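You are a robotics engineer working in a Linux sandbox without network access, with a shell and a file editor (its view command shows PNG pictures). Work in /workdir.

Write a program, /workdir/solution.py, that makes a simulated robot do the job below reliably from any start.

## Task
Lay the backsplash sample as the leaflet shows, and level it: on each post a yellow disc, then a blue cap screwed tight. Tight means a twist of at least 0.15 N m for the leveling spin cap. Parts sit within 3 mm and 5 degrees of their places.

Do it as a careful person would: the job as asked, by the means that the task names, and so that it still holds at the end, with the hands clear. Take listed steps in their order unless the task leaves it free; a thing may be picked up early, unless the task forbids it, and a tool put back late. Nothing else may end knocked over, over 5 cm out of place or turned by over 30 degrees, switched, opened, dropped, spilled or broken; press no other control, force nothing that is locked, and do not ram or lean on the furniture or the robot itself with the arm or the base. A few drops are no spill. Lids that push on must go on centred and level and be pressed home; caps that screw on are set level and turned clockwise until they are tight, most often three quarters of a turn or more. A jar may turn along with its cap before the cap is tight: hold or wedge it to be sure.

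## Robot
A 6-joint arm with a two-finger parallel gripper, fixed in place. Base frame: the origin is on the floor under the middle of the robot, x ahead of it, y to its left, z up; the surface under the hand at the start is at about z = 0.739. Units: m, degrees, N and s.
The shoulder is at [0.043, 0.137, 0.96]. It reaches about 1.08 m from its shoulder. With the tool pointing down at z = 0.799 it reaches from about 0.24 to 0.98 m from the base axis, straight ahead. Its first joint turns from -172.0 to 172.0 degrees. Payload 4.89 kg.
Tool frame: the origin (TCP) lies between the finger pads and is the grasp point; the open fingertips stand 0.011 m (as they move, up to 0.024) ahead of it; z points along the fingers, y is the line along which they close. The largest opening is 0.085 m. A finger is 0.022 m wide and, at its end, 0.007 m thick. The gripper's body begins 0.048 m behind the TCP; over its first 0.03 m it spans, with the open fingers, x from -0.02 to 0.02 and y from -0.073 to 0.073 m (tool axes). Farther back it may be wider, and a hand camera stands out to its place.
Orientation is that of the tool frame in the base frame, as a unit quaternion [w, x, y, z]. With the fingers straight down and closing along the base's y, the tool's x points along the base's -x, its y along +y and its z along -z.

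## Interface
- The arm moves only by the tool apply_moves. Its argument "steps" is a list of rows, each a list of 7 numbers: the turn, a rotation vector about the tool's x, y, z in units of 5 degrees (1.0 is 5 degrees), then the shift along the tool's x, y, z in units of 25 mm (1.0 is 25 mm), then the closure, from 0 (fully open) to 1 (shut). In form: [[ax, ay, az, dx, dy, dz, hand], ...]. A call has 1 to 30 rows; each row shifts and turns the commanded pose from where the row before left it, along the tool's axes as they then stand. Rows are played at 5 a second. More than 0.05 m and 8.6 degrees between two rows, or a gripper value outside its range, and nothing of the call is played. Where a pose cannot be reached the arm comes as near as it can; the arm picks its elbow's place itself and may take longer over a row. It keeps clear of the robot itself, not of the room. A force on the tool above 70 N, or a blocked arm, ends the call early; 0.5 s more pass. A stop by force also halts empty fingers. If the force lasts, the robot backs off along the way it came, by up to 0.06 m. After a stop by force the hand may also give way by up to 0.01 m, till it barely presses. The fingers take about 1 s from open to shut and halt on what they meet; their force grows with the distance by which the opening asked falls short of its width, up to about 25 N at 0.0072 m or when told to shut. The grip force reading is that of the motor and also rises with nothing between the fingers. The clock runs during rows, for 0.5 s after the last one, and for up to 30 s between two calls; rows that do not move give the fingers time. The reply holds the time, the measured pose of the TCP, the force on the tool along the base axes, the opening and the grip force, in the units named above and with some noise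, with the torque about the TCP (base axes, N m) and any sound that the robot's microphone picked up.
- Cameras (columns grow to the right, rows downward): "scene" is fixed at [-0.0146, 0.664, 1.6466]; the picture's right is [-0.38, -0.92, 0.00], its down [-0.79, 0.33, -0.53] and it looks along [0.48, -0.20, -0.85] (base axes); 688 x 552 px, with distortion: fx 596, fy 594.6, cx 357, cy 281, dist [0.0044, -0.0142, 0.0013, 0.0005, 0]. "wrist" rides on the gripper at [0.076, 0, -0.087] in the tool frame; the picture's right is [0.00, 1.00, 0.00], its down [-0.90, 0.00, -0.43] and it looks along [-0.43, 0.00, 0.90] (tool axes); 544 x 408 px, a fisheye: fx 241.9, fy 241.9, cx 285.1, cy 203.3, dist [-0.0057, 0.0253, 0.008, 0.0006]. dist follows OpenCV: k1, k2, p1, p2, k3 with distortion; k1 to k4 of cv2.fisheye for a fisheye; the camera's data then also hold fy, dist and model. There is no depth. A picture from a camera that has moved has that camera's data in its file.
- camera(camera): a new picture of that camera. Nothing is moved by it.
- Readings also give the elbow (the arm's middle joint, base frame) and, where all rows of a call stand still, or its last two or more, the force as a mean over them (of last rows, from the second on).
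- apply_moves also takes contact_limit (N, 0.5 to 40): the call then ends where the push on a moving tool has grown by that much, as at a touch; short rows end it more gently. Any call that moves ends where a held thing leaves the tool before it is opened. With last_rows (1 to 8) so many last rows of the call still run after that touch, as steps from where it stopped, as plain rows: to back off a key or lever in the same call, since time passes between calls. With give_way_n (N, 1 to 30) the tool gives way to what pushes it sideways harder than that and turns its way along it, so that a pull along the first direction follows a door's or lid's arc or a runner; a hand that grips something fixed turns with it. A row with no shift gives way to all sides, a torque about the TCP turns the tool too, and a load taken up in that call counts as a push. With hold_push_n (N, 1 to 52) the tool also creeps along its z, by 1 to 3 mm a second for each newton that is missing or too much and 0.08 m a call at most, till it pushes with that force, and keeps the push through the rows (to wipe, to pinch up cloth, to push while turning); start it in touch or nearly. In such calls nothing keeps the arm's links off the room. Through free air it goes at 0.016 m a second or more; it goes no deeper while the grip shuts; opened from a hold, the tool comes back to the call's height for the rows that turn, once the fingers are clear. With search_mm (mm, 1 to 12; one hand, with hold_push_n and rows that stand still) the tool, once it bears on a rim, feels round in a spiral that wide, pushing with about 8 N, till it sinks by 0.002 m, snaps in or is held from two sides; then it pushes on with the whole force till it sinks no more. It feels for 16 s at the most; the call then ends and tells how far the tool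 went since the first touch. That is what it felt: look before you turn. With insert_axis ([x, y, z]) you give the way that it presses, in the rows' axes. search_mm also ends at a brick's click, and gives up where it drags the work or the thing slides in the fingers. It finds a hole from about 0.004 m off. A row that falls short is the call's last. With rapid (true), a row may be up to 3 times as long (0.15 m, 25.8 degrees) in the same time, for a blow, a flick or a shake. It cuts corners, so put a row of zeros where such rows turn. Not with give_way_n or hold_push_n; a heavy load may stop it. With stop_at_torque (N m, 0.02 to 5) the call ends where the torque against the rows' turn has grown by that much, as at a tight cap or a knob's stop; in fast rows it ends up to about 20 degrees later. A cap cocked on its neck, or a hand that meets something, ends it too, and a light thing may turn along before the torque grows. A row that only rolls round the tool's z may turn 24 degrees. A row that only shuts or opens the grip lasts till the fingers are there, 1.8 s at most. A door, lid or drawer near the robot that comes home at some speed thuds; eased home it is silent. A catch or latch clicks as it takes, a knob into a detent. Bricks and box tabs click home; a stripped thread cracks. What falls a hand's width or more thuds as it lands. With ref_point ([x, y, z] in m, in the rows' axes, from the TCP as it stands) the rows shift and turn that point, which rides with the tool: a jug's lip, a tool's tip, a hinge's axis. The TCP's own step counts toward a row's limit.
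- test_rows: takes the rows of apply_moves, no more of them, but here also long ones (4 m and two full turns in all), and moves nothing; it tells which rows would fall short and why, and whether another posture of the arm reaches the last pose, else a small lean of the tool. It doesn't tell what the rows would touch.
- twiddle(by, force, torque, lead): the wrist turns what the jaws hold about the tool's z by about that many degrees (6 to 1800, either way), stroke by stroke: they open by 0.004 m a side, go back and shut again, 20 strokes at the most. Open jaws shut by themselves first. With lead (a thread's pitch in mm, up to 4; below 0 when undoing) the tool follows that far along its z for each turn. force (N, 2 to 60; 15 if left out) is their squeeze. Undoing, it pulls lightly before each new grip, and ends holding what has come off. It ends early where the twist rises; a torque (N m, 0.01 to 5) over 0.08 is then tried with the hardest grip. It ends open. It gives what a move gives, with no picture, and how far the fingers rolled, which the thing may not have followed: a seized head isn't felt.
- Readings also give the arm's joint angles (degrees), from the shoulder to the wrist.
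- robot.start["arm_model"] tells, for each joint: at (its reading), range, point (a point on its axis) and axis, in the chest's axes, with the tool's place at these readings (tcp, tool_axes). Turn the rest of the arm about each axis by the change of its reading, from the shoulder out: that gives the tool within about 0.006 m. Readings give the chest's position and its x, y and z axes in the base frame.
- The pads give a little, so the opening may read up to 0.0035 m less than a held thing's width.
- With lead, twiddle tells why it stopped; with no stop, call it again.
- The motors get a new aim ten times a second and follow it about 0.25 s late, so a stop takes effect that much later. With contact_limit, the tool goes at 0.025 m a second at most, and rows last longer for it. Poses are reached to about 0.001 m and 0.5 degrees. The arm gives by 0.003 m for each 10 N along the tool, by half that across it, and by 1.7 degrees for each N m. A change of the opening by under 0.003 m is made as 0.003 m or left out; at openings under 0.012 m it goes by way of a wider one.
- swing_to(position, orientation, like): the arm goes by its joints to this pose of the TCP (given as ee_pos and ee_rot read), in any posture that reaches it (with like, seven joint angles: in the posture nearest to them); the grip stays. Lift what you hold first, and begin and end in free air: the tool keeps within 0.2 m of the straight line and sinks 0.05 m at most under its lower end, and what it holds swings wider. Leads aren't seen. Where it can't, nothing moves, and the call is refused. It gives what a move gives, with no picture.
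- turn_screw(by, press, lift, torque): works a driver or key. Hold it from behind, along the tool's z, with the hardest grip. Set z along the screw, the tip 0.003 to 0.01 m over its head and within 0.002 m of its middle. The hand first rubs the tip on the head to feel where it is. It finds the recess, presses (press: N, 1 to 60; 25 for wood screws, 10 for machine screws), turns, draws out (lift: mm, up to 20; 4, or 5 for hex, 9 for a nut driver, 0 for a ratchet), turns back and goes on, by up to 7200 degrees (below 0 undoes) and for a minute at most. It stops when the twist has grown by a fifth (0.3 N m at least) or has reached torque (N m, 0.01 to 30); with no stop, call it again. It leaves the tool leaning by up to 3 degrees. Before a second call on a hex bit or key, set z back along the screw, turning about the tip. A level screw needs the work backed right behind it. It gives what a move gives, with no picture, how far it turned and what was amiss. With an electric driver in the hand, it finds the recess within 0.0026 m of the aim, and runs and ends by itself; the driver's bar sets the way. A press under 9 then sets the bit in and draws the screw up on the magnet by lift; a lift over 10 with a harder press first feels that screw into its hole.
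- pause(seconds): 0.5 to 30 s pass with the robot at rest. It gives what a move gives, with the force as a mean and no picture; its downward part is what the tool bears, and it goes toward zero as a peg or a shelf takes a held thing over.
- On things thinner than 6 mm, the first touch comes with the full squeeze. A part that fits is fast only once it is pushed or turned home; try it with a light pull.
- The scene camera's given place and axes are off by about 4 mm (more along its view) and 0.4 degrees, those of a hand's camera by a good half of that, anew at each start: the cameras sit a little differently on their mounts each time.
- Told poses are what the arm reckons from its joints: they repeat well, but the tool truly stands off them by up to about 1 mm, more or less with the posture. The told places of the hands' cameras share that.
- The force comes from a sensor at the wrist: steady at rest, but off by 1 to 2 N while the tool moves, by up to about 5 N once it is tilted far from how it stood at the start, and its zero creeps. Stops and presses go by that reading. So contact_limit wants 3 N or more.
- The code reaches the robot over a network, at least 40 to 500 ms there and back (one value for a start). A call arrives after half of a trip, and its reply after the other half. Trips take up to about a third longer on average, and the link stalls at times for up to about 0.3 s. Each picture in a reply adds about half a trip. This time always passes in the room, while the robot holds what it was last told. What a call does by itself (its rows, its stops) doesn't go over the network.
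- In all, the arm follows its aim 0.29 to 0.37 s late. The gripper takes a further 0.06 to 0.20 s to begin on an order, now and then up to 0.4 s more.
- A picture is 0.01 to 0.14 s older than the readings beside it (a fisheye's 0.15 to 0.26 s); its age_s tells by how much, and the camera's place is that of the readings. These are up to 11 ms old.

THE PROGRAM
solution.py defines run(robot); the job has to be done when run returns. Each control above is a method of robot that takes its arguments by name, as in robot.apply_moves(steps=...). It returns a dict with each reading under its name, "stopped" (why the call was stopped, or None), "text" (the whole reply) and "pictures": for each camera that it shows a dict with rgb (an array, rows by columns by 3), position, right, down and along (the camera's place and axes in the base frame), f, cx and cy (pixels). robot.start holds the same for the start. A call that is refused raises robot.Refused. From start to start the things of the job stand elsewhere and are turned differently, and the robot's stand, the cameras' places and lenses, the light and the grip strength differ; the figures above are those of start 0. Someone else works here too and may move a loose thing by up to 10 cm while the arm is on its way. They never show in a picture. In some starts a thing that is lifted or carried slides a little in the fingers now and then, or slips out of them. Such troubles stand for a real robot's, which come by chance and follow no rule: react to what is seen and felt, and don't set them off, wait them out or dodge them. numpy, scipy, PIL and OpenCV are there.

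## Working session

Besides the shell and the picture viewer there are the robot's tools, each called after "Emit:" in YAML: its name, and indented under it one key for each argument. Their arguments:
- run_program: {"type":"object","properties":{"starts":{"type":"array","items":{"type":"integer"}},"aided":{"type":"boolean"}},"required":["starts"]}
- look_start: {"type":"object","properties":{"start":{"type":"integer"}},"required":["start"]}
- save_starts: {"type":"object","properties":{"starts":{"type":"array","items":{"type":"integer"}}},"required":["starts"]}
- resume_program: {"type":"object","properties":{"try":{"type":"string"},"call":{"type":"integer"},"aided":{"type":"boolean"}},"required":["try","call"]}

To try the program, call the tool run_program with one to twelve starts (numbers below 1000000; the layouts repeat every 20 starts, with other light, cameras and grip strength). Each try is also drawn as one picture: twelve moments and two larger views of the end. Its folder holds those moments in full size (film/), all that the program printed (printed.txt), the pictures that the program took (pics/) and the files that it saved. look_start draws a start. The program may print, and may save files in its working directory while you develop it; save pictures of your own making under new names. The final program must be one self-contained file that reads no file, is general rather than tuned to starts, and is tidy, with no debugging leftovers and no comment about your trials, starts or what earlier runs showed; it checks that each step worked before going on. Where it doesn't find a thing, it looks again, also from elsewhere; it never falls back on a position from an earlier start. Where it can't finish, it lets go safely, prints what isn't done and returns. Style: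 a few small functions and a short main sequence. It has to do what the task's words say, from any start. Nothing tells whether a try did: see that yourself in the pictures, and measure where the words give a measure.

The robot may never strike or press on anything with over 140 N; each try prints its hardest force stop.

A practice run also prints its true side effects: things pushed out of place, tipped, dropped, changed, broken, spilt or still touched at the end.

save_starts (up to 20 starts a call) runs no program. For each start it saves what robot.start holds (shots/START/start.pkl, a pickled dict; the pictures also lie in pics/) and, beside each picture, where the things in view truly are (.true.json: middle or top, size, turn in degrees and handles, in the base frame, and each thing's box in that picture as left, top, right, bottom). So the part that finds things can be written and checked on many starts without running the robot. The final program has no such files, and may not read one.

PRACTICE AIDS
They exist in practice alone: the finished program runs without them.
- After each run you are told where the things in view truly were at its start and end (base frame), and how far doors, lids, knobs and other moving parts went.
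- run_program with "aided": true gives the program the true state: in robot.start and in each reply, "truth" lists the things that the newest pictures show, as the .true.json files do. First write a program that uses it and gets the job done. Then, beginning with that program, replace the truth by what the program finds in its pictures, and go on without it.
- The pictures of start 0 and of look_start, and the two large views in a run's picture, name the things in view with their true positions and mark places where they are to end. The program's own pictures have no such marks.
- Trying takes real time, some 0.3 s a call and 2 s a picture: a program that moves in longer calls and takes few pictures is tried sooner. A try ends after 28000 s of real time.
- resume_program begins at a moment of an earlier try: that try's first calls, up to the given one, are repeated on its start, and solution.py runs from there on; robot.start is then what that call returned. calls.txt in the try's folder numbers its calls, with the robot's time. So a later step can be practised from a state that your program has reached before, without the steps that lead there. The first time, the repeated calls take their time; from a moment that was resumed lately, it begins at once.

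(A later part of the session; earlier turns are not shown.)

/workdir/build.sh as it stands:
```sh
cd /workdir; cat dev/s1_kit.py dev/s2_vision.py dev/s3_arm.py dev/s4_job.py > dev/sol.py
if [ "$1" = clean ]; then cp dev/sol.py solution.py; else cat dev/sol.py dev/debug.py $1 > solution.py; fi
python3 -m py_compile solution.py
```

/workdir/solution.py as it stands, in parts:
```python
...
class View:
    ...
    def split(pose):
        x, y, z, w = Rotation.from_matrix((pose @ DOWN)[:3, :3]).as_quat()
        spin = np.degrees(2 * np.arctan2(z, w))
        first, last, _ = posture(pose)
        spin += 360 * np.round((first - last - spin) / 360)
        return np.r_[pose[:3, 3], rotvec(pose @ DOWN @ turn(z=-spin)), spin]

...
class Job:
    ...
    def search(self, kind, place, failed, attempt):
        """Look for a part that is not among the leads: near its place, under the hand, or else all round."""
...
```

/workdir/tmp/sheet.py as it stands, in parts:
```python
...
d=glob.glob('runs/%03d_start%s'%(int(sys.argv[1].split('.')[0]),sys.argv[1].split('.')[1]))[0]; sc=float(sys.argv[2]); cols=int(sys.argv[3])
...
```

View /workdir/runs/023_start111/film.png

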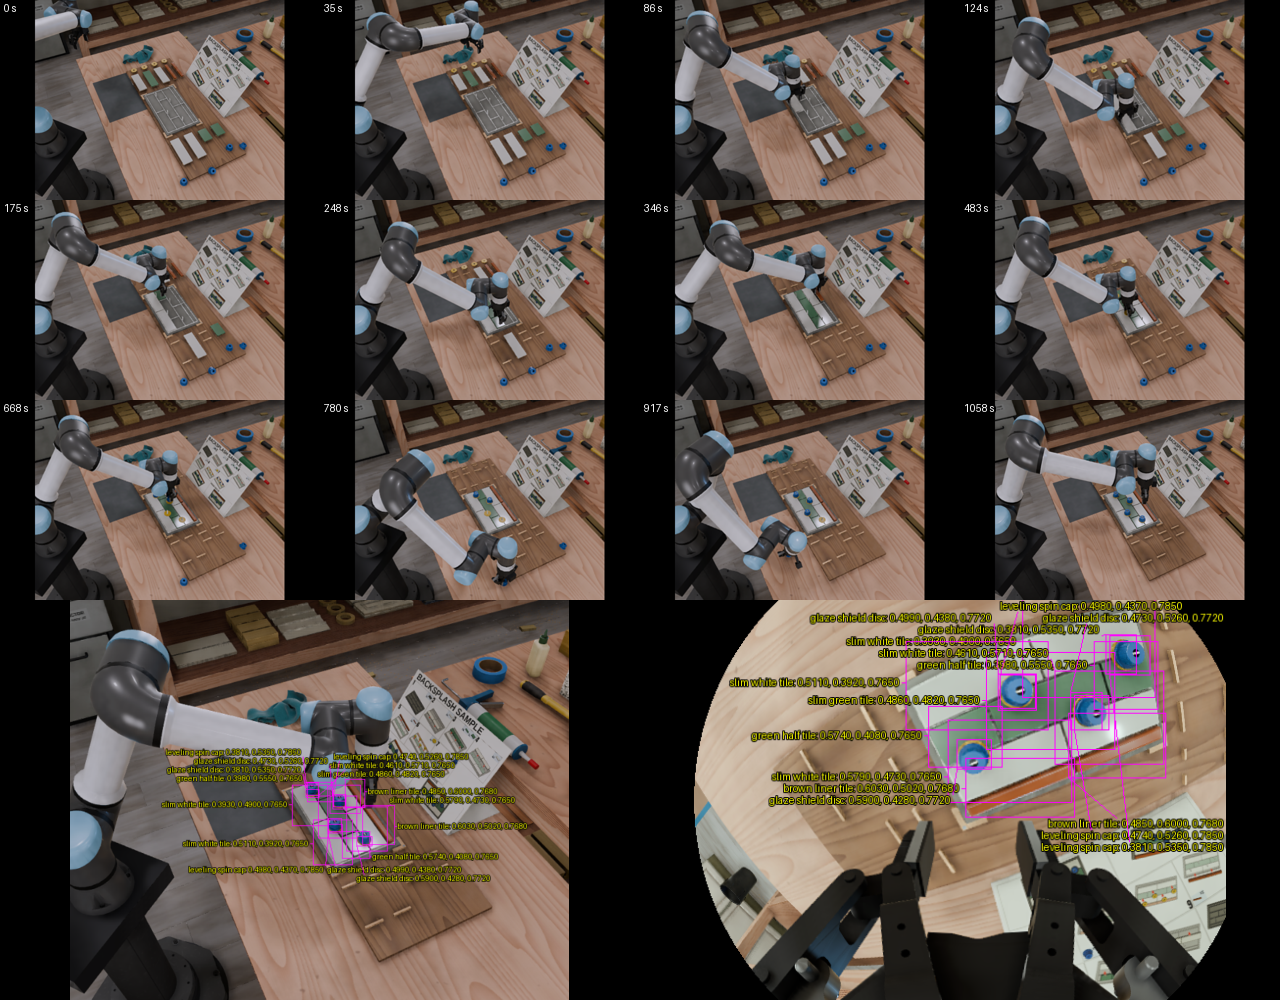

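```bash
cd /workdir && awk 'NF>4' runs/023_start111/calls.txt | head -20; cat dev/debug.py; cat tmp/sheet.py
```

```text
# ================= development logging
import pickle, sys, time, traceback
np.set_printoptions(precision=2, suppress=True, linewidth=220)
_L = dict(views=[], truth=None, board=None, n=0, clock=0)
_NAMES = {'white tile':'slim white tile','green tile':'slim green tile','half tile':'green half tile','liner':'brown liner tile','disc':'glaze shield disc','cap':'leveling spin cap'}
def _where():
    f=sys._getframe(2); out=[]
    while f and f.f_code.co_name not in ('run',):
        if f.f_code.co_name not in ('call','play','w','<lambda>','<genexpr>','<listcomp>','_look'): out.append(f.f_code.co_name)
        f=f.f_back
    return '/'.join(out[:3][::-1])
def _b(p): return ((inv(_L['board'])@np.r_[p,1])[:3]*1000 if _L['board'] is not None else np.array(p)*1000).round(1)
class _Robot:
    def __init__(s,r): s._r=r; s.start=r.start; s.Refused=r.Refused
    def __getattr__(s,name):
        def w(**k):
            r=getattr(s._r,name)(**k); _L['n']+=1
            if r.get('truth') and r.get('pictures'): _L['truth']=r['truth']
            if 'ee_pos' in r:
                _L['clock']=r['clock']
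                extra={a:b for a,b in r.items() if not a.startswith('stopped') and a not in ('stopped','text','clock','ee_pos','ee_rot','contact_force','mean force','ft_torque','opening','finger_force','joint angles','elbow','chest position','chest axes','truth','pictures','stops so far',"joints allow a turn about the tool's z of")}
                print('  #%d %.0fs'%(_L['n'],r['clock']),_where(),_b(r['ee_pos']),'F',r['contact_force'],'Tz',r['ft_torque'][2],'op',r['opening'],r['finger_force'],'STOP '+r['stopped'].split(';')[0][:110] if r['stopped'] else '',extra or '')
            return r
        return w
def _cmp(kind,pose):
    c=apply(pose,np.array([0,0,-kind.size[2]/2])); s='%s at %s tilt %.1f'%(kind.name,_b(c),tilt(pose))
    T=[t for t in _L['truth'] or [] if t['name']==_NAMES[kind.name]]
    if T:
        t=min(T,key=lambda t:norm(t['centre']-c))
        if norm(t['centre']-c)<.03:
            s+=' ERR %s truetilt %d'%((_b(c)-_b(t['centre'])).round(1),t['tilt'])
            if not kind.hole: s+=' dyaw %.1f'%((np.degrees(np.arctan2(pose[1,0],pose[0,0]))-t['yaw']+45)%90-45)
    return s
def _wrap(name,after):
    f=globals()[name]
    def w(*a,**k):
        r=f(*a,**k); after(r,*a); return r
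    globals()[name]=w
_look0=Arm.look
def _look(s):
    v=_look0(s); _L['views'].append(dict(picture={k:x for k,x in v.picture.items() if k!='rgb'},tool=v.tool,opening=v.opening,errors=v.errors,balance=s.balance,truth=_L['truth'],where=_where(),n=_L['n'],kind=_L.get('kind'),done=_L.get('done',0),fits=[]))
    print('  view',len(_L['views'])-1,_where()); return v
Arm.look=_look
def _bf(r,view,kind,guesses,*a):
    w=_where()
    if w.endswith('fit_loose'): return
    if _L['views']: _L['views'][-1]['fits'].append((kind.name,guesses[0] if type(guesses) is list else guesses,r.quality,r.pose))
    if r.quality>.45 or not w.endswith('loose'): print('    fit',w.split('/')[-1],'q=%.2f'%r.quality,_cmp(kind,r.pose))
_wrap('best_fit',_bf); _wrap('fit_loose',_bf)
_wrap('second_look',lambda r,a,v,k,p:print('    SECOND',_cmp(k,r)))
_wrap('match_board',lambda r,*a:print('match',r[0],r[1][:3,3]))
_wrap('fit_board',lambda r,v,*a:print('fit_board q=%.2f'%r.quality,r.pose[:3,3]*1000,rotvec(r.pose),v[0].errors*[1000,1000,1000,1,1,1,1,1]))
_wrap('look_in_hand',lambda r,a,*_:print('    HELD',a.held[:3,3]*1000,'zaxis',np.degrees(np.arcsin(a.held[:2,2])),'yaw %.2f'%np.degrees(np.arcsin(a.held[1,0]))))
_wrap('choose_grasp',lambda r,j,k,p,*_:print('    GRASP rel %.0f lean %.0f'%(tilt(r@DOWN),tilt(p@r@DOWN)),np.array(posture(p@r))))
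def _mb(r,arm): _L['board']=r; _L['errors']=arm.errors; _L['balance']=arm.balance; print('BOARD',r[:3,3]*1000,arm.balance)
_wrap('measure_board',_mb)
_search0=Job.search
def _search(job,kind,*a):
    r=_search0(job,kind,*a); print('    TRUTH',' '.join('%s/%d/%d'%(_b(t['centre']).round().astype(int).tolist(),(t['yaw']-heading(job.board)+90)%180-90,t['tilt']) for t in _L['truth'] or [] if t['name']==_NAMES[kind.name] and all(norm((t['centre']-p[:3,3])[:2])>.003 for k,p in job.placed if k is kind)),'FOUND',' '.join('%s/%d'%(_b(p[:3,3]).round().astype(int).tolist(),tilt(p)) for p in r)); return r
Job.search=_search
_fit0=fit
def fit(job,kind,place,*a):
    if len(job.placed)<_L.get('skip',0): job.placed.append((kind,place)); job.leads[kind.name]=[p for p in job.leads[kind.name] if job.may_be_loose(kind,p)]; return
    _L['kind']=kind.name; _L['done']=len(job.placed); print('=== PART',len(job.placed),kind.name,_b(place[:3,3]),'call',_L['n']); r=_fit0(job,kind,place,*a); job.clear_out(); kind is DISC or job.arm.look(); print('=== DONE',_cmp(kind,place)); return r
_run0=run
def run(robot):
    t=time.time()
    try: _run0(_Robot(robot))
    except Exception: print('CRASH',traceback.format_exc())
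    finally:
        pickle.dump(_L,open('log.pkl','wb')); print('\n'+' '*2500+'real %.0f s cpu %.0f'%(time.time()-t,time.process_time()))
import sys,glob
from PIL import Image, ImageDraw
d=glob.glob('runs/%03d_start%s'%(int(sys.argv[1].split('.')[0]),sys.argv[1].split('.')[1]))[0]; sc=float(sys.argv[2]); cols=int(sys.argv[3])
fs=sorted(glob.glob(d+'/pics/*wrist.png'),key=lambda f:int(f.split('/')[-1].split('_')[0])); idx=[]
for a in sys.argv[4:]:
    idx+= list(range(int(a.split('-')[0]),int(a.split('-')[-1])+1))
w,h=int(544*sc),int(408*sc); W=Image.new('RGB',(w*cols,h*-(-len(idx)//cols)))
for k,i in enumerate(idx):
    m=Image.open(fs[i]).convert('RGB').resize((w,h)); ImageDraw.Draw(m).text((2,2),'%d %s'%(i,fs[i].split('/')[-1][:-10]),fill='yellow'); W.paste(m,(k%cols*w,k//cols*h))
W.save('tmp/a.png')
```

```bash
cd /workdir && ls runs/023_start111/pics/*wrist.png | wc -l; python3 tmp/sheet.py 23.111 .5 7 60-87 2>&1 | tail -1
```

```text
75
IndexError: list index out of range
```

```bash
cd /workdir && python3 tmp/sheet.py 23.111 .55 6 51-74 2>&1 | tail -1
```

```text
(no output)
```

View /workdir/tmp/a.png

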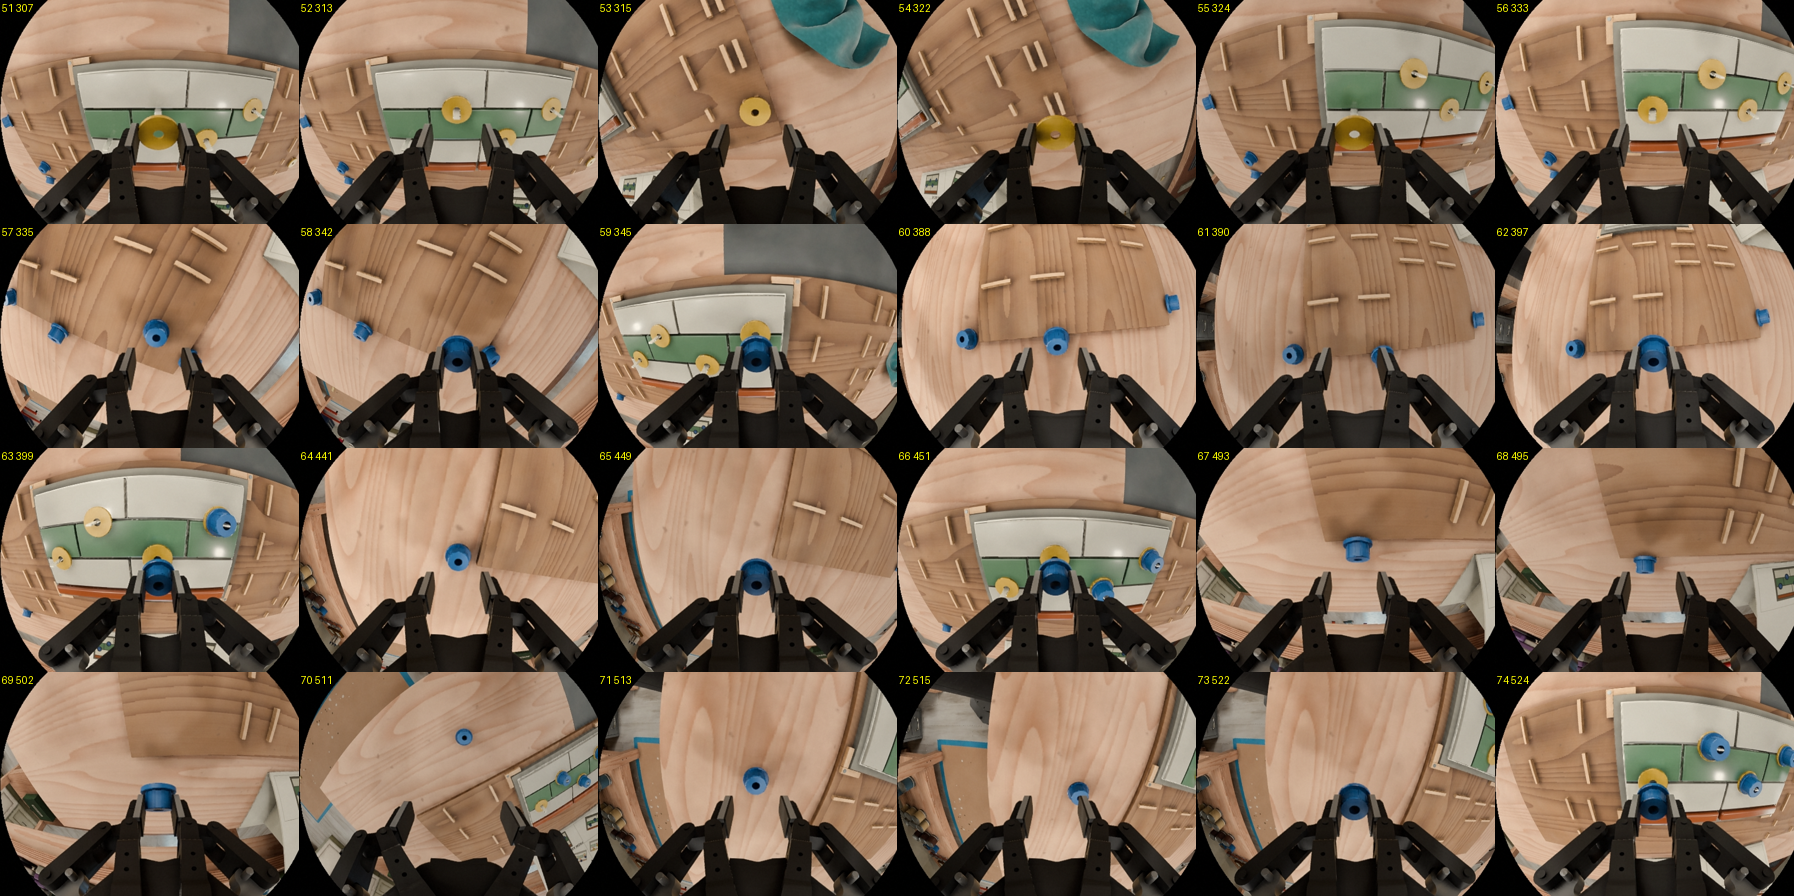

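```bash
cd /workdir && sed -i 's/r=_fit0(job,kind,place,\*a); job.clear_out(); kind is DISC or job.arm.look(); print/r=_fit0(job,kind,place,*a); print/' dev/debug.py && sh build.sh && grep -n "_fit0(job" solution.py | cut -c1-250
```

```text
1203:    _L['kind']=kind.name; _L['done']=len(job.placed); print('=== PART',len(job.placed),kind.name,_b(place[:3,3]),'call',_L['n']); r=_fit0(job,kind,place,*a); print('=== DONE',_cmp(kind,place)); return r
```

Emit:
run_program:
  starts: [111,116]
  aided: true

```text
start 111: the program ran to its end; ended at 1015 s after 501 calls; force stops 0; side effects: none; picture: runs/024_start111/film.png
truly, at the start (base frame, m): slim white tile middle [0.226, 0.607, 0.761], turned -40.0 degrees; slim white tile middle [0.656, 0.248, 0.761], turned -40.0 degrees; green half tile middle [0.735, 0.39, 0.761], turned -40.0 degrees; slim green tile middle [0.277, 0.669, 0.761], turned -40.0 degrees; green half tile middle [0.787, 0.452, 0.761], turned -40.0 degrees; slim white tile middle [0.329, 0.73, 0.761], turned -40.0 degrees; slim white tile middle [0.707, 0.31, 0.761], turned -40.0 degrees; brown liner tile middle [0.37, 0.78, 0.764], turned -40.0 degrees; brown liner tile middle [0.402, 0.818, 0.764], turned -40.0 degrees; glaze shield disc middle [0.14, 0.699, 0.758], turned -40.0 degrees; glaze shield disc middle [0.188, 0.756, 0.758], turned -40.0 degrees; glaze shield disc middle [0.236, 0.814, 0.758], turned -40.0 degrees; glaze shield disc middle [0.284, 0.871, 0.758], turned -40.0 degrees; leveling spin cap middle [0.726, 0.109, 0.747], turned 40.0 degrees; leveling spin cap middle [0.832, 0.211, 0.755], turned 159.0 degrees; leveling spin cap middle [0.873, 0.371, 0.759], turned 132.0 degrees
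truly, at the end (base frame, m): slim white tile middle [0.394, 0.491, 0.765], turned -40.0 degrees; slim white tile middle [0.511, 0.392, 0.765], turned -40.0 degrees; green half tile middle [0.398, 0.556, 0.765], turned -40.0 degrees; slim green tile middle [0.486, 0.482, 0.765], turned -40.0 degrees; green half tile middle [0.574, 0.408, 0.765], turned -40.0 degrees; slim white tile middle [0.461, 0.572, 0.765], turned -40.0 degrees; slim white tile middle [0.579, 0.473, 0.765], turned -40.0 degrees; brown liner tile middle [0.485, 0.601, 0.768], turned -40.0 degrees; brown liner tile middle [0.603, 0.503, 0.768], turned -40.0 degrees; glaze shield disc middle [0.381, 0.536, 0.772], turned -34.0 degrees; glaze shield disc middle [0.474, 0.526, 0.772], turned -34.0 degrees; glaze shield disc middle [0.499, 0.437, 0.772], turned -35.0 degrees; glaze shield disc middle [0.59, 0.428, 0.772], turned -22.0 degrees; leveling spin cap middle [0.498, 0.437, 0.785], turned 114.0 degrees; leveling spin cap middle [0.591, 0.428, 0.785], turned -125.0 degrees; leveling spin cap middle [0.381, 0.535, 0.785], turned -168.0 degrees
                                                                                                                                                                                                                                                                                                                                                                                                                                                                                                                                                                                                                                                                                                                                                                                                                                                                                                                                                                                                                                                                                                                                                                                                                                                                                                             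                                                                                                                                                                                                                                                                                                                                                                                                                                                                                                                                                                                                                                                                                                                                                                                                                                                                                                                                                                                                                                                                                                                                                                                                                                                                    real 1786 s cpu 36

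start 116: the program ran to its end; ended at 1013 s after 515 calls; force stops 0; side effects: none; picture: runs/024_start116/film.png
truly, at the start (base frame, m): slim white tile middle [0.127, 0.568, 0.771], turned -40.0 degrees; slim white tile middle [0.556, 0.207, 0.771], turned -40.0 degrees; green half tile middle [0.636, 0.349, 0.771], turned -40.0 degrees; slim green tile middle [0.179, 0.629, 0.771], turned -40.0 degrees; green half tile middle [0.687, 0.41, 0.771], turned -40.0 degrees; slim white tile middle [0.23, 0.69, 0.771], turned -40.0 degrees; slim white tile middle [0.607, 0.269, 0.771], turned -40.0 degrees; brown liner tile middle [0.272, 0.74, 0.773], turned -40.0 degrees; brown liner tile middle [0.305, 0.778, 0.773], turned -40.0 degrees; glaze shield disc middle [0.041, 0.66, 0.768], turned -40.0 degrees; glaze shield disc middle [0.09, 0.717, 0.768], turned -40.0 degrees; glaze shield disc middle [0.138, 0.775, 0.768], turned -40.0 degrees; glaze shield disc middle [0.186, 0.832, 0.768], turned -40.0 degrees; leveling spin cap middle [0.624, 0.083, 0.763], turned 161.0 degrees; leveling spin cap middle [0.812, 0.389, 0.765], turned -18.0 degrees; leveling spin cap middle [0.708, 0.288, 0.769], turned -131.0 degrees
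truly, at the end (base frame, m): slim white tile middle [0.294, 0.451, 0.775], turned -40.0 degrees; slim white tile middle [0.411, 0.353, 0.775], turned -40.0 degrees; green half tile middle [0.299, 0.516, 0.775], turned -40.0 degrees; slim green tile middle [0.387, 0.442, 0.775], turned -40.0 degrees; green half tile middle [0.474, 0.368, 0.775], turned -40.0 degrees; slim white tile middle [0.363, 0.531, 0.775], turned -40.0 degrees; slim white tile middle [0.479, 0.433, 0.775], turned -40.0 degrees; brown liner tile middle [0.387, 0.561, 0.777], turned -40.0 degrees; brown liner tile middle [0.504, 0.463, 0.777], turned -40.0 degrees; glaze shield disc middle [0.28, 0.495, 0.781], turned -42.0 degrees; glaze shield disc middle [0.374, 0.486, 0.782], turned -37.0 degrees; glaze shield disc middle [0.398, 0.397, 0.782], turned -35.0 degrees; glaze shield disc middle [0.492, 0.387, 0.781], turned -35.0 degrees; leveling spin cap middle [0.399, 0.397, 0.794], turned -18.0 degrees; leveling spin cap middle [0.375, 0.487, 0.795], turned 144.0 degrees; leveling spin cap middle [0.282, 0.496, 0.794], turned -73.0 degrees
                                                                                                                                                                                                                                                                                                                                                                                                                                                                                                                                                                                                                                                                                                                                                                                                                                                                                                                                                                                                                                                                                                                                                                                                                                                                                                               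                                                                                                                                                                                                                                                                                                                                                                                                                                                                                                                                                                                                                                                                                                                                                                                                                                                                                                                                                                                                                                                                                                                                                                                                                                                                  real 1774 s cpu 38
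```

```bash
cd /workdir && sh build.sh clean && cmp solution.py bak/clean_v2.py && echo same; for s in 111 116; do echo == $s; grep -n -E 'Trying|=== PART' runs/024_start$s/printed.txt | cut -c1-100 | grep -B1 Trying; done; echo; python3 - <<'E'
import re
for s in (111,116):
    rows=[]
    for l in open(f'/workdir/runs/024_start{s}/printed.txt'):
        m=re.search(r'F \[([^\]]*)\]',l)
        if m:
            f=[float(x) for x in m.group(1).split(',')]; rows.append((sum(x*x for x in f)**.5,l.strip()[:170]))
    print(s); [print('  %.1f'%a,b) for a,b in sorted(rows,reverse=True)[:6]]
E
```

```text
same
== 111
517:=== PART 14 cap [-38.3  15.   36. ] call 337
537:Trying again: a cap needs a straighter grip
== 116
60:=== PART 0 white tile [-76.5 -64.5  10. ] call 26
79:Trying again: a part slipped out of the fingers
--
511:=== PART 14 cap [-38.3  15.   36. ] call 329
530:Trying again: a cap needs a straighter grip

111
  5.4 #138 244s fit/press_tile/feel [114.7 -11.5  30.1] F [-0.7, -0.4, 5.3] Tz 0.02 op 0.0536 0.2
  4.9 #347 640s bring/pick/grip [390.4 220.7  18. ] F [1.5, 1.8, 4.3] Tz -0.02 op 0.027 42.9
  4.7 #441 864s fit/tighten/roll [ 37.9 -38.5  49.6] F [-3.8, -0.3, 2.7] Tz 0.04 op 0.0258 43.5
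  4.6 #447 888s fit/tighten/roll [ 38.2 -38.5  46.3] F [-4.2, -1.9, 0.0] Tz 0.04 op 0.0258 42.1
  4.3 #328 595s fit/tighten/roll [-114.9  -38.8   47.8] F [-1.2, -4.1, 0.1] Tz 0.01 op 0.0262 42.6
  4.1 #431 834s fit/tighten/roll [ 37.7 -37.7  52.8] F [-1.2, 3.9, 0.6] Tz 0.02 op 0.0258 43.1
116
  4.2 #426 807s fit/tighten/roll [ 37.9 -37.5  56.5] F [-1.3, 2.9, 2.8] Tz 0.0 op 0.0268 43.1
  4.1 #431 821s fit/tighten/roll [ 37.8 -37.8  54. ] F [-0.8, 2.6, 3.1] Tz 0.0 op 0.0268 42.5
  4.1 #444 854s fit/tighten/roll [ 37.9 -38.4  49.9] F [-3.9, -0.1, 1.3] Tz -0.01 op 0.0268 42.6
  3.9 #46 91s fit/press_tile/feel [-77.  -65.1  35.7] F [-1.2, -0.2, 3.7] Tz 0.01 op 0.0304 0.2
  3.8 #425 802s fit/tighten/grip [ 38.1 -37.6  59.2] F [-0.8, 3.7, 0.6] Tz -0.03 op 0.0268 42.9
  3.8 #388 723s fit/tighten/roll [-38.1  14.   50.4] F [-1.9, -3.1, 1.1] Tz -0.02 op 0.0268 43.5
```

```bash
cd /workdir && python3 - <<'E'
for r in ('023','024'):
    L=[l.split() for l in open(f'/workdir/runs/{r}_start111/calls.txt')]
    cams=[(int(l[0]),float(l[1])) for l in L if l[3]=='camera']
    print(r,' '.join('%d:%d(+%d)'%(i-1,c[0],c[0]-p[0]) for i,(p,c) in enumerate(zip([(0,0)]+cams,cams))))
E
python3 tmp/sheet.py 23.111 .45 7 11-45
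```

```text
023 -1:1(+1) 0:2(+1) 1:4(+2) 2:7(+3) 3:10(+3) 4:13(+3) 5:16(+3) 6:19(+3) 7:22(+3) 8:24(+2) 9:26(+2) 10:28(+2) 11:35(+7) 12:38(+3) 13:47(+9) 14:54(+7) 15:57(+3) 16:69(+12) 17:77(+8) 18:80(+3) 19:89(+9) 20:91(+2) 21:93(+2) 22:98(+5) 23:105(+7) 24:108(+3) 25:118(+10) 26:125(+7) 27:128(+3) 28:140(+12) 29:147(+7) 30:150(+3) 31:160(+10) 32:167(+7) 33:170(+3) 34:181(+11) 35:188(+7) 36:191(+3) 37:201(+10) 38:208(+7) 39:211(+3) 40:220(+9) 41:227(+7) 42:229(+2) 43:237(+8) 44:239(+2) 45:246(+7) 46:248(+2) 47:256(+8) 48:258(+2) 49:265(+7) 50:267(+2) 51:272(+5) 52:274(+2) 53:281(+7) 54:283(+2) 55:291(+8) 56:293(+2) 57:300(+7) 58:302(+2) 59:342(+40) 60:344(+2) 61:351(+7) 62:353(+2) 63:392(+39) 64:399(+7) 65:401(+2) 66:441(+40) 67:443(+2) 68:450(+7) 69:458(+8) 70:460(+2) 71:462(+2) 72:469(+7) 73:471(+2)
024 -1:1(+1) 0:2(+1) 1:4(+2) 2:7(+3) 3:10(+3) 4:13(+3) 5:16(+3) 6:19(+3) 7:22(+3) 8:24(+2) 9:26(+2) 10:28(+2) 11:35(+7) 12:38(+3) 13:50(+12) 14:57(+7) 15:60(+3) 16:72(+12) 17:79(+7) 18:82(+3) 19:94(+12) 20:104(+10) 21:107(+3) 22:119(+12) 23:127(+8) 24:130(+3) 25:141(+11) 26:148(+7) 27:151(+3) 28:160(+9) 29:167(+7) 30:170(+3) 31:179(+9) 32:186(+7) 33:189(+3) 34:198(+9) 35:205(+7) 36:208(+3) 37:220(+12) 38:227(+7) 39:229(+2) 40:237(+8) 41:239(+2) 42:246(+7) 43:248(+2) 44:255(+7) 45:257(+2) 46:264(+7) 47:266(+2) 48:271(+5) 49:273(+2) 50:280(+7) 51:282(+2) 52:288(+6) 53:290(+2) 54:293(+3) 55:300(+7) 56:302(+2) 57:340(+38) 58:342(+2) 59:349(+7) 60:357(+8) 61:359(+2) 62:361(+2) 63:368(+7) 64:370(+2) 65:410(+40) 66:417(+7) 67:419(+2) 68:454(+35) 69:456(+2) 70:463(+7) 71:465(+2)
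```

View /workdir/tmp/a.png

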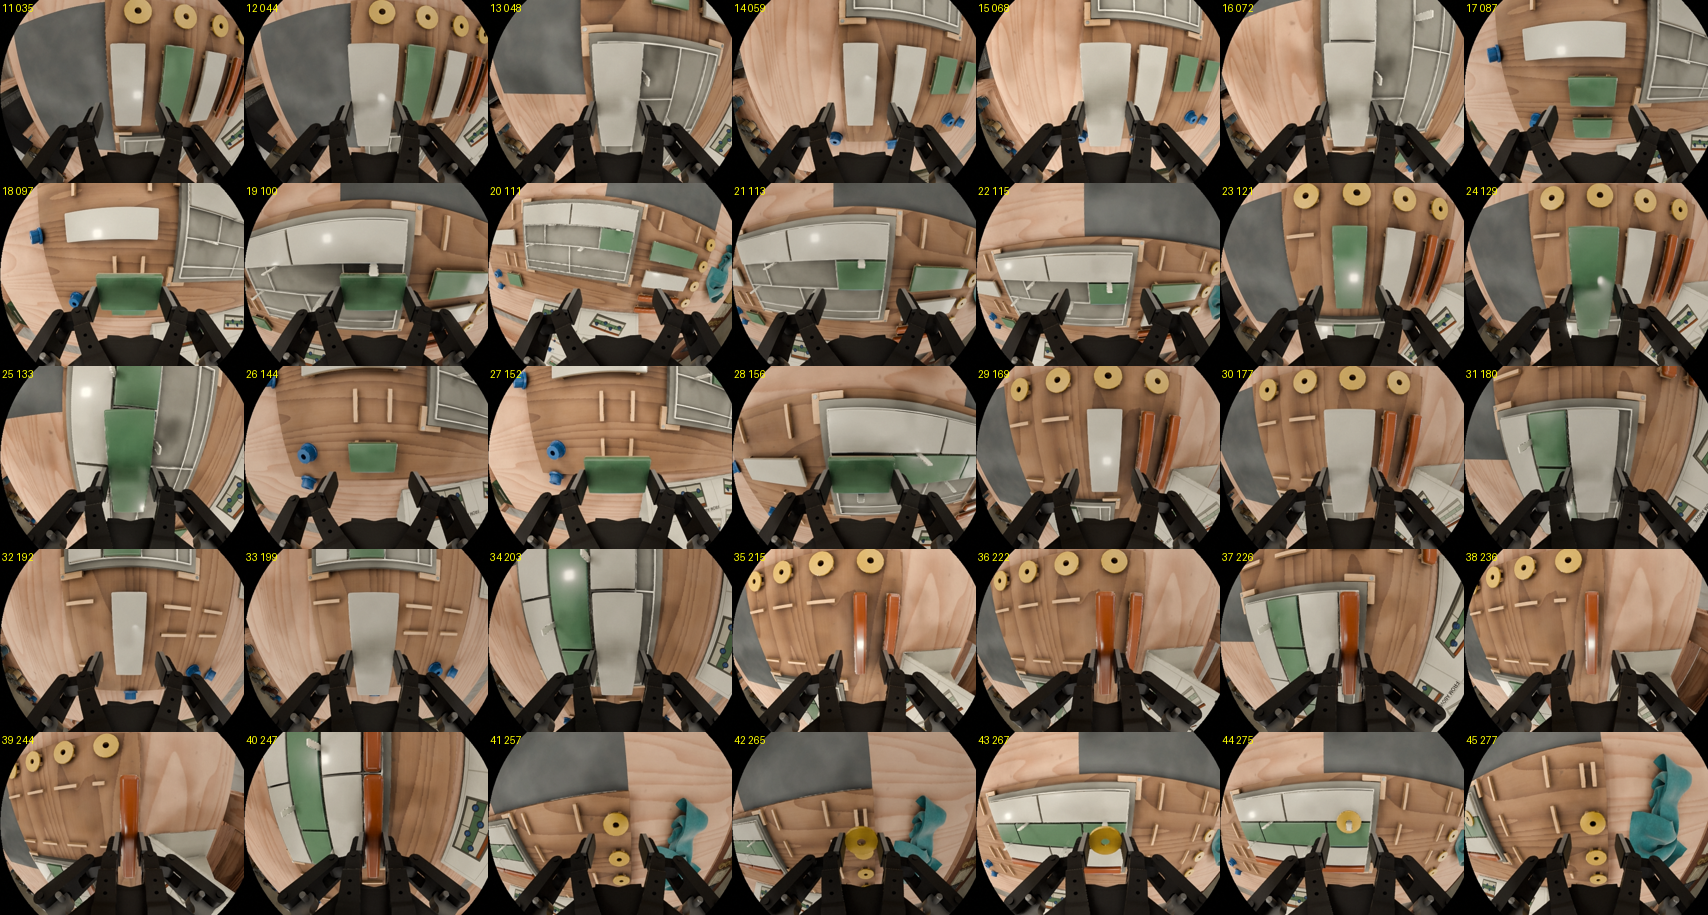

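```bash
cd /workdir && sed -n 78,99p runs/023_start111/calls.txt && cat > solution.py <<'E'
def run(robot):
    print(robot.start["text"][:900])
    print(robot.pause(seconds=0.5)["text"][:600])
E
```

```text
78 150.6 s apply_moves
79 153.8 s apply_moves
80 154.1 s camera
81 155.8 s apply_moves
82 157.0 s apply_moves
83 158.2 s apply_moves
84 159.4 s apply_moves
85 160.9 s apply_moves
86 162.6 s apply_moves
87 164.8 s apply_moves
88 166.4 s apply_moves
89 166.6 s camera
90 169.6 s apply_moves
91 169.8 s camera
92 172.3 s apply_moves
93 172.5 s camera
94 174.7 s apply_moves
95 177.8 s apply_moves
96 179.4 s apply_moves
97 183.2 s apply_moves
98 183.4 s camera
99 186.1 s apply_moves
```

Emit:
resume_program:
  try: "023_start111"
  call: 85

```text
start 111: the program ran to its end; ended at 162 s after 1 calls; force stops 1, the hardest at 70 N; side effects: tile half0 is still touched; picture: runs/025_start111/film.png
truly, at the start (base frame, m): slim white tile middle [0.226, 0.607, 0.761], turned -40.0 degrees; slim white tile middle [0.656, 0.248, 0.761], turned -40.0 degrees; green half tile middle [0.735, 0.39, 0.761], turned -40.0 degrees; slim green tile middle [0.277, 0.669, 0.761], turned -40.0 degrees; green half tile middle [0.787, 0.452, 0.761], turned -40.0 degrees; slim white tile middle [0.329, 0.73, 0.761], turned -40.0 degrees; slim white tile middle [0.707, 0.31, 0.761], turned -40.0 degrees; brown liner tile middle [0.37, 0.78, 0.764], turned -40.0 degrees; brown liner tile middle [0.402, 0.818, 0.764], turned -40.0 degrees; glaze shield disc middle [0.14, 0.699, 0.758], turned -40.0 degrees; glaze shield disc middle [0.188, 0.756, 0.758], turned -40.0 degrees; glaze shield disc middle [0.236, 0.814, 0.758], turned -40.0 degrees; glaze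 shield disc middle [0.284, 0.871, 0.758], turned -40.0 degrees; leveling spin cap middle [0.726, 0.109, 0.747], turned 40.0 degrees; leveling spin cap middle [0.832, 0.211, 0.755], turned 159.0 degrees; leveling spin cap middle [0.873, 0.371, 0.759], turned 132.0 degrees
truly, at the end (base frame, m): slim white tile middle [0.393, 0.49, 0.765], turned -40.0 degrees; slim white tile middle [0.511, 0.392, 0.765], turned -40.0 degrees; green half tile middle [0.398, 0.555, 0.765], turned -40.0 degrees; slim green tile middle [0.277, 0.669, 0.761], turned -40.0 degrees; green half tile middle [0.787, 0.452, 0.761], turned -40.0 degrees; slim white tile middle [0.329, 0.73, 0.761], turned -40.0 degrees; slim white tile middle [0.707, 0.31, 0.761], turned -40.0 degrees; brown liner tile middle [0.37, 0.78, 0.764], turned -40.0 degrees; brown liner tile middle [0.402, 0.818, 0.764], turned -40.0 degrees; glaze shield disc middle [0.188, 0.756, 0.758], turned -40.0 degrees; glaze shield disc middle [0.236, 0.814, 0.758], turned -40.0 degrees; glaze shield disc middle [0.284, 0.871, 0.758], turned -40.0 degrees; leveling spin cap middle [0.726, 0.109, 0.747], turned 40.0 degrees; leveling spin cap middle [0.832, 0.211, 0.755], turned 159.0 degrees; leveling spin cap middle [0.873, 0.371, 0.759], turned 132.0 degrees; leveling spin cap middle [0.936, 0.411, 0.755], turned 137.0 degrees
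clock: 160.9
ee_pos: [0.3976, 0.5555, 0.7906]
ee_rot: [0.0, -0.423, 0.906, 0.001]
contact_force: [0.8, -1.3, 2.4]
ft_torque: [-0.12, -0.13, 0.01]
opening: 0.0532
finger_force: 1.5
joint angles: [46.8, 36.3, 0.0, 97.3, 133.6, 89.9, -3.2]
elbow: [0.2271, 0.1879, 1.303]
joints allow a turn about the tool's z of: [170.0, -170.0]
chest position: [0.0001, -0.0, 0.96]
chest axes: [[1.0, 0.0, 0.0], [0.0, 1.0, 0.0], [0.0, 0.0, 1.0]]
stops so far: 1, the hardest at 70 N
stopped in row 4: the force on the tool passed its limit at 70 N (the readings are from after the stop); the commanded pose is now the measured one
clock: 162.2
ee_pos: [0.3993, 0.5544, 0.794]
ee_rot: [0.001, -0.423, 0.906, 0.002]
contact_force: [4.0, -3.7, 11.1]
mean force: [2.21, -3.01, 10.51]
ft_torque: [-0.22, -0.04, 0.07]
opening: 0.0
finger_force: 32.5
joint angles: [46.6, 36.0, 0.0, 97.2, 133.3, 89.8, -3.4]
elbow: [0.227, 0.186, 1.304]
chest position: [0.0001, -0.0003, 0.96]
chest axes: [[1.0, 0.0, 0.0], [0.0, 1.0, 0.0003], [0.0, -0.0003, 1.0]]
stops so far: 1, the hardest at 70 N
```

```bash
cd /workdir && sh build.sh clean && ls runs/023_start116/pics/*wrist.png | wc -l && python3 tmp/sheet.py 23.116 .45 7 17-51
```

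```text
125
```

View /workdir/tmp/a.png

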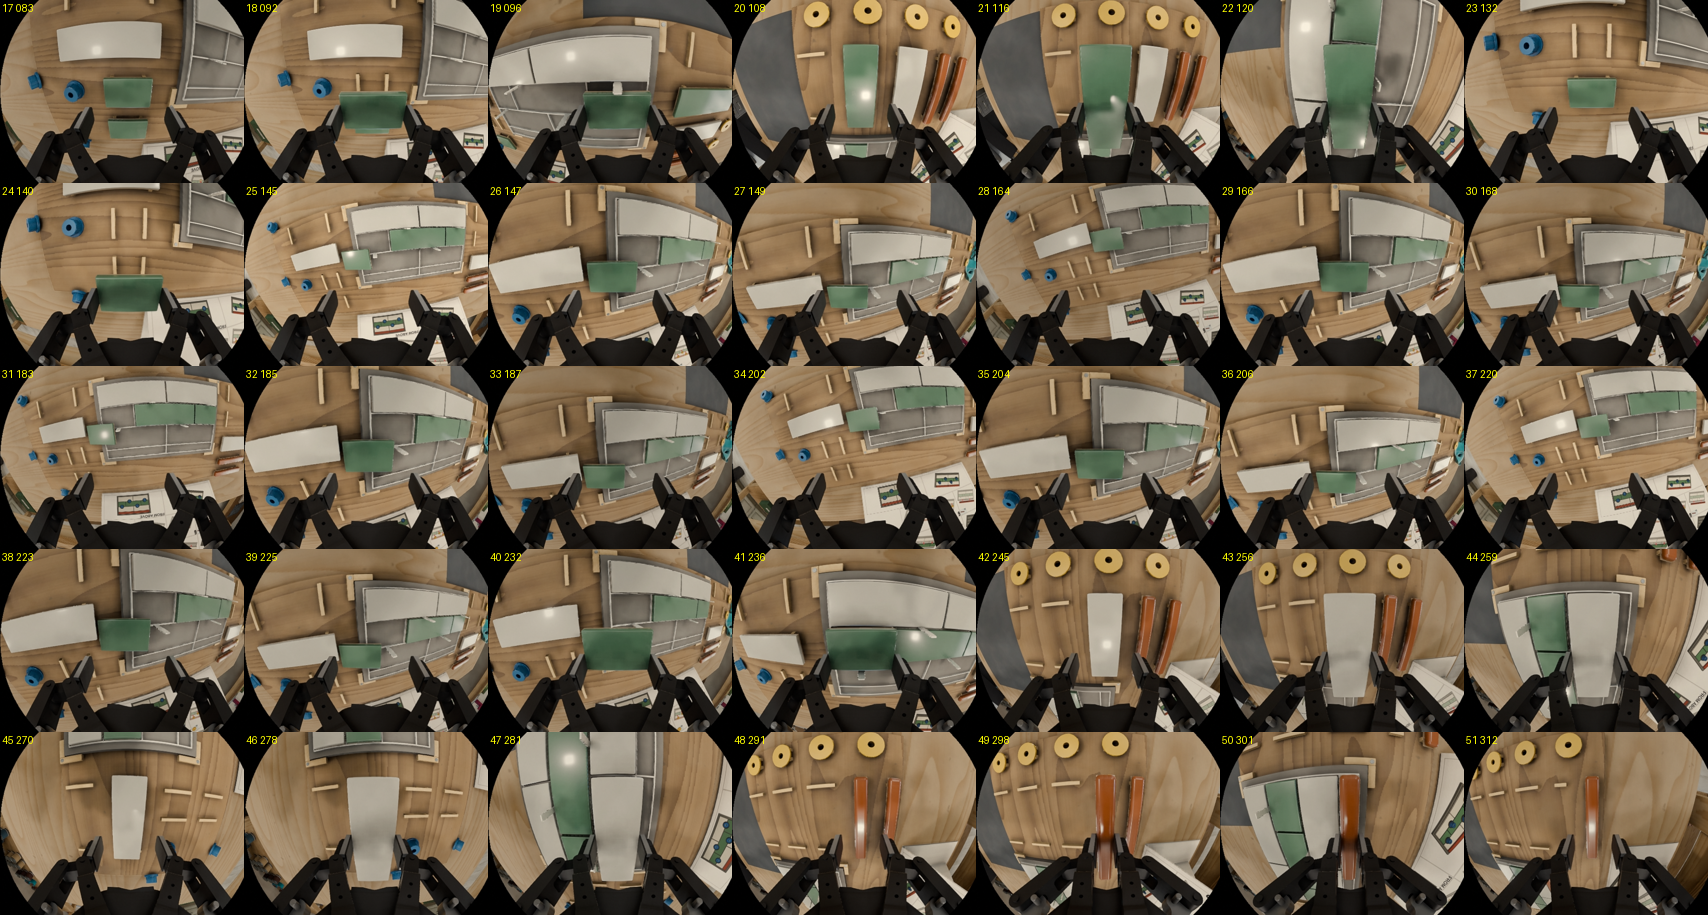

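```bash
cd /workdir && python3 tmp/sheet.py 23.116 .6 6 52-59 62 65 68 71 74 77 80-89
```

```text
(no output)
```

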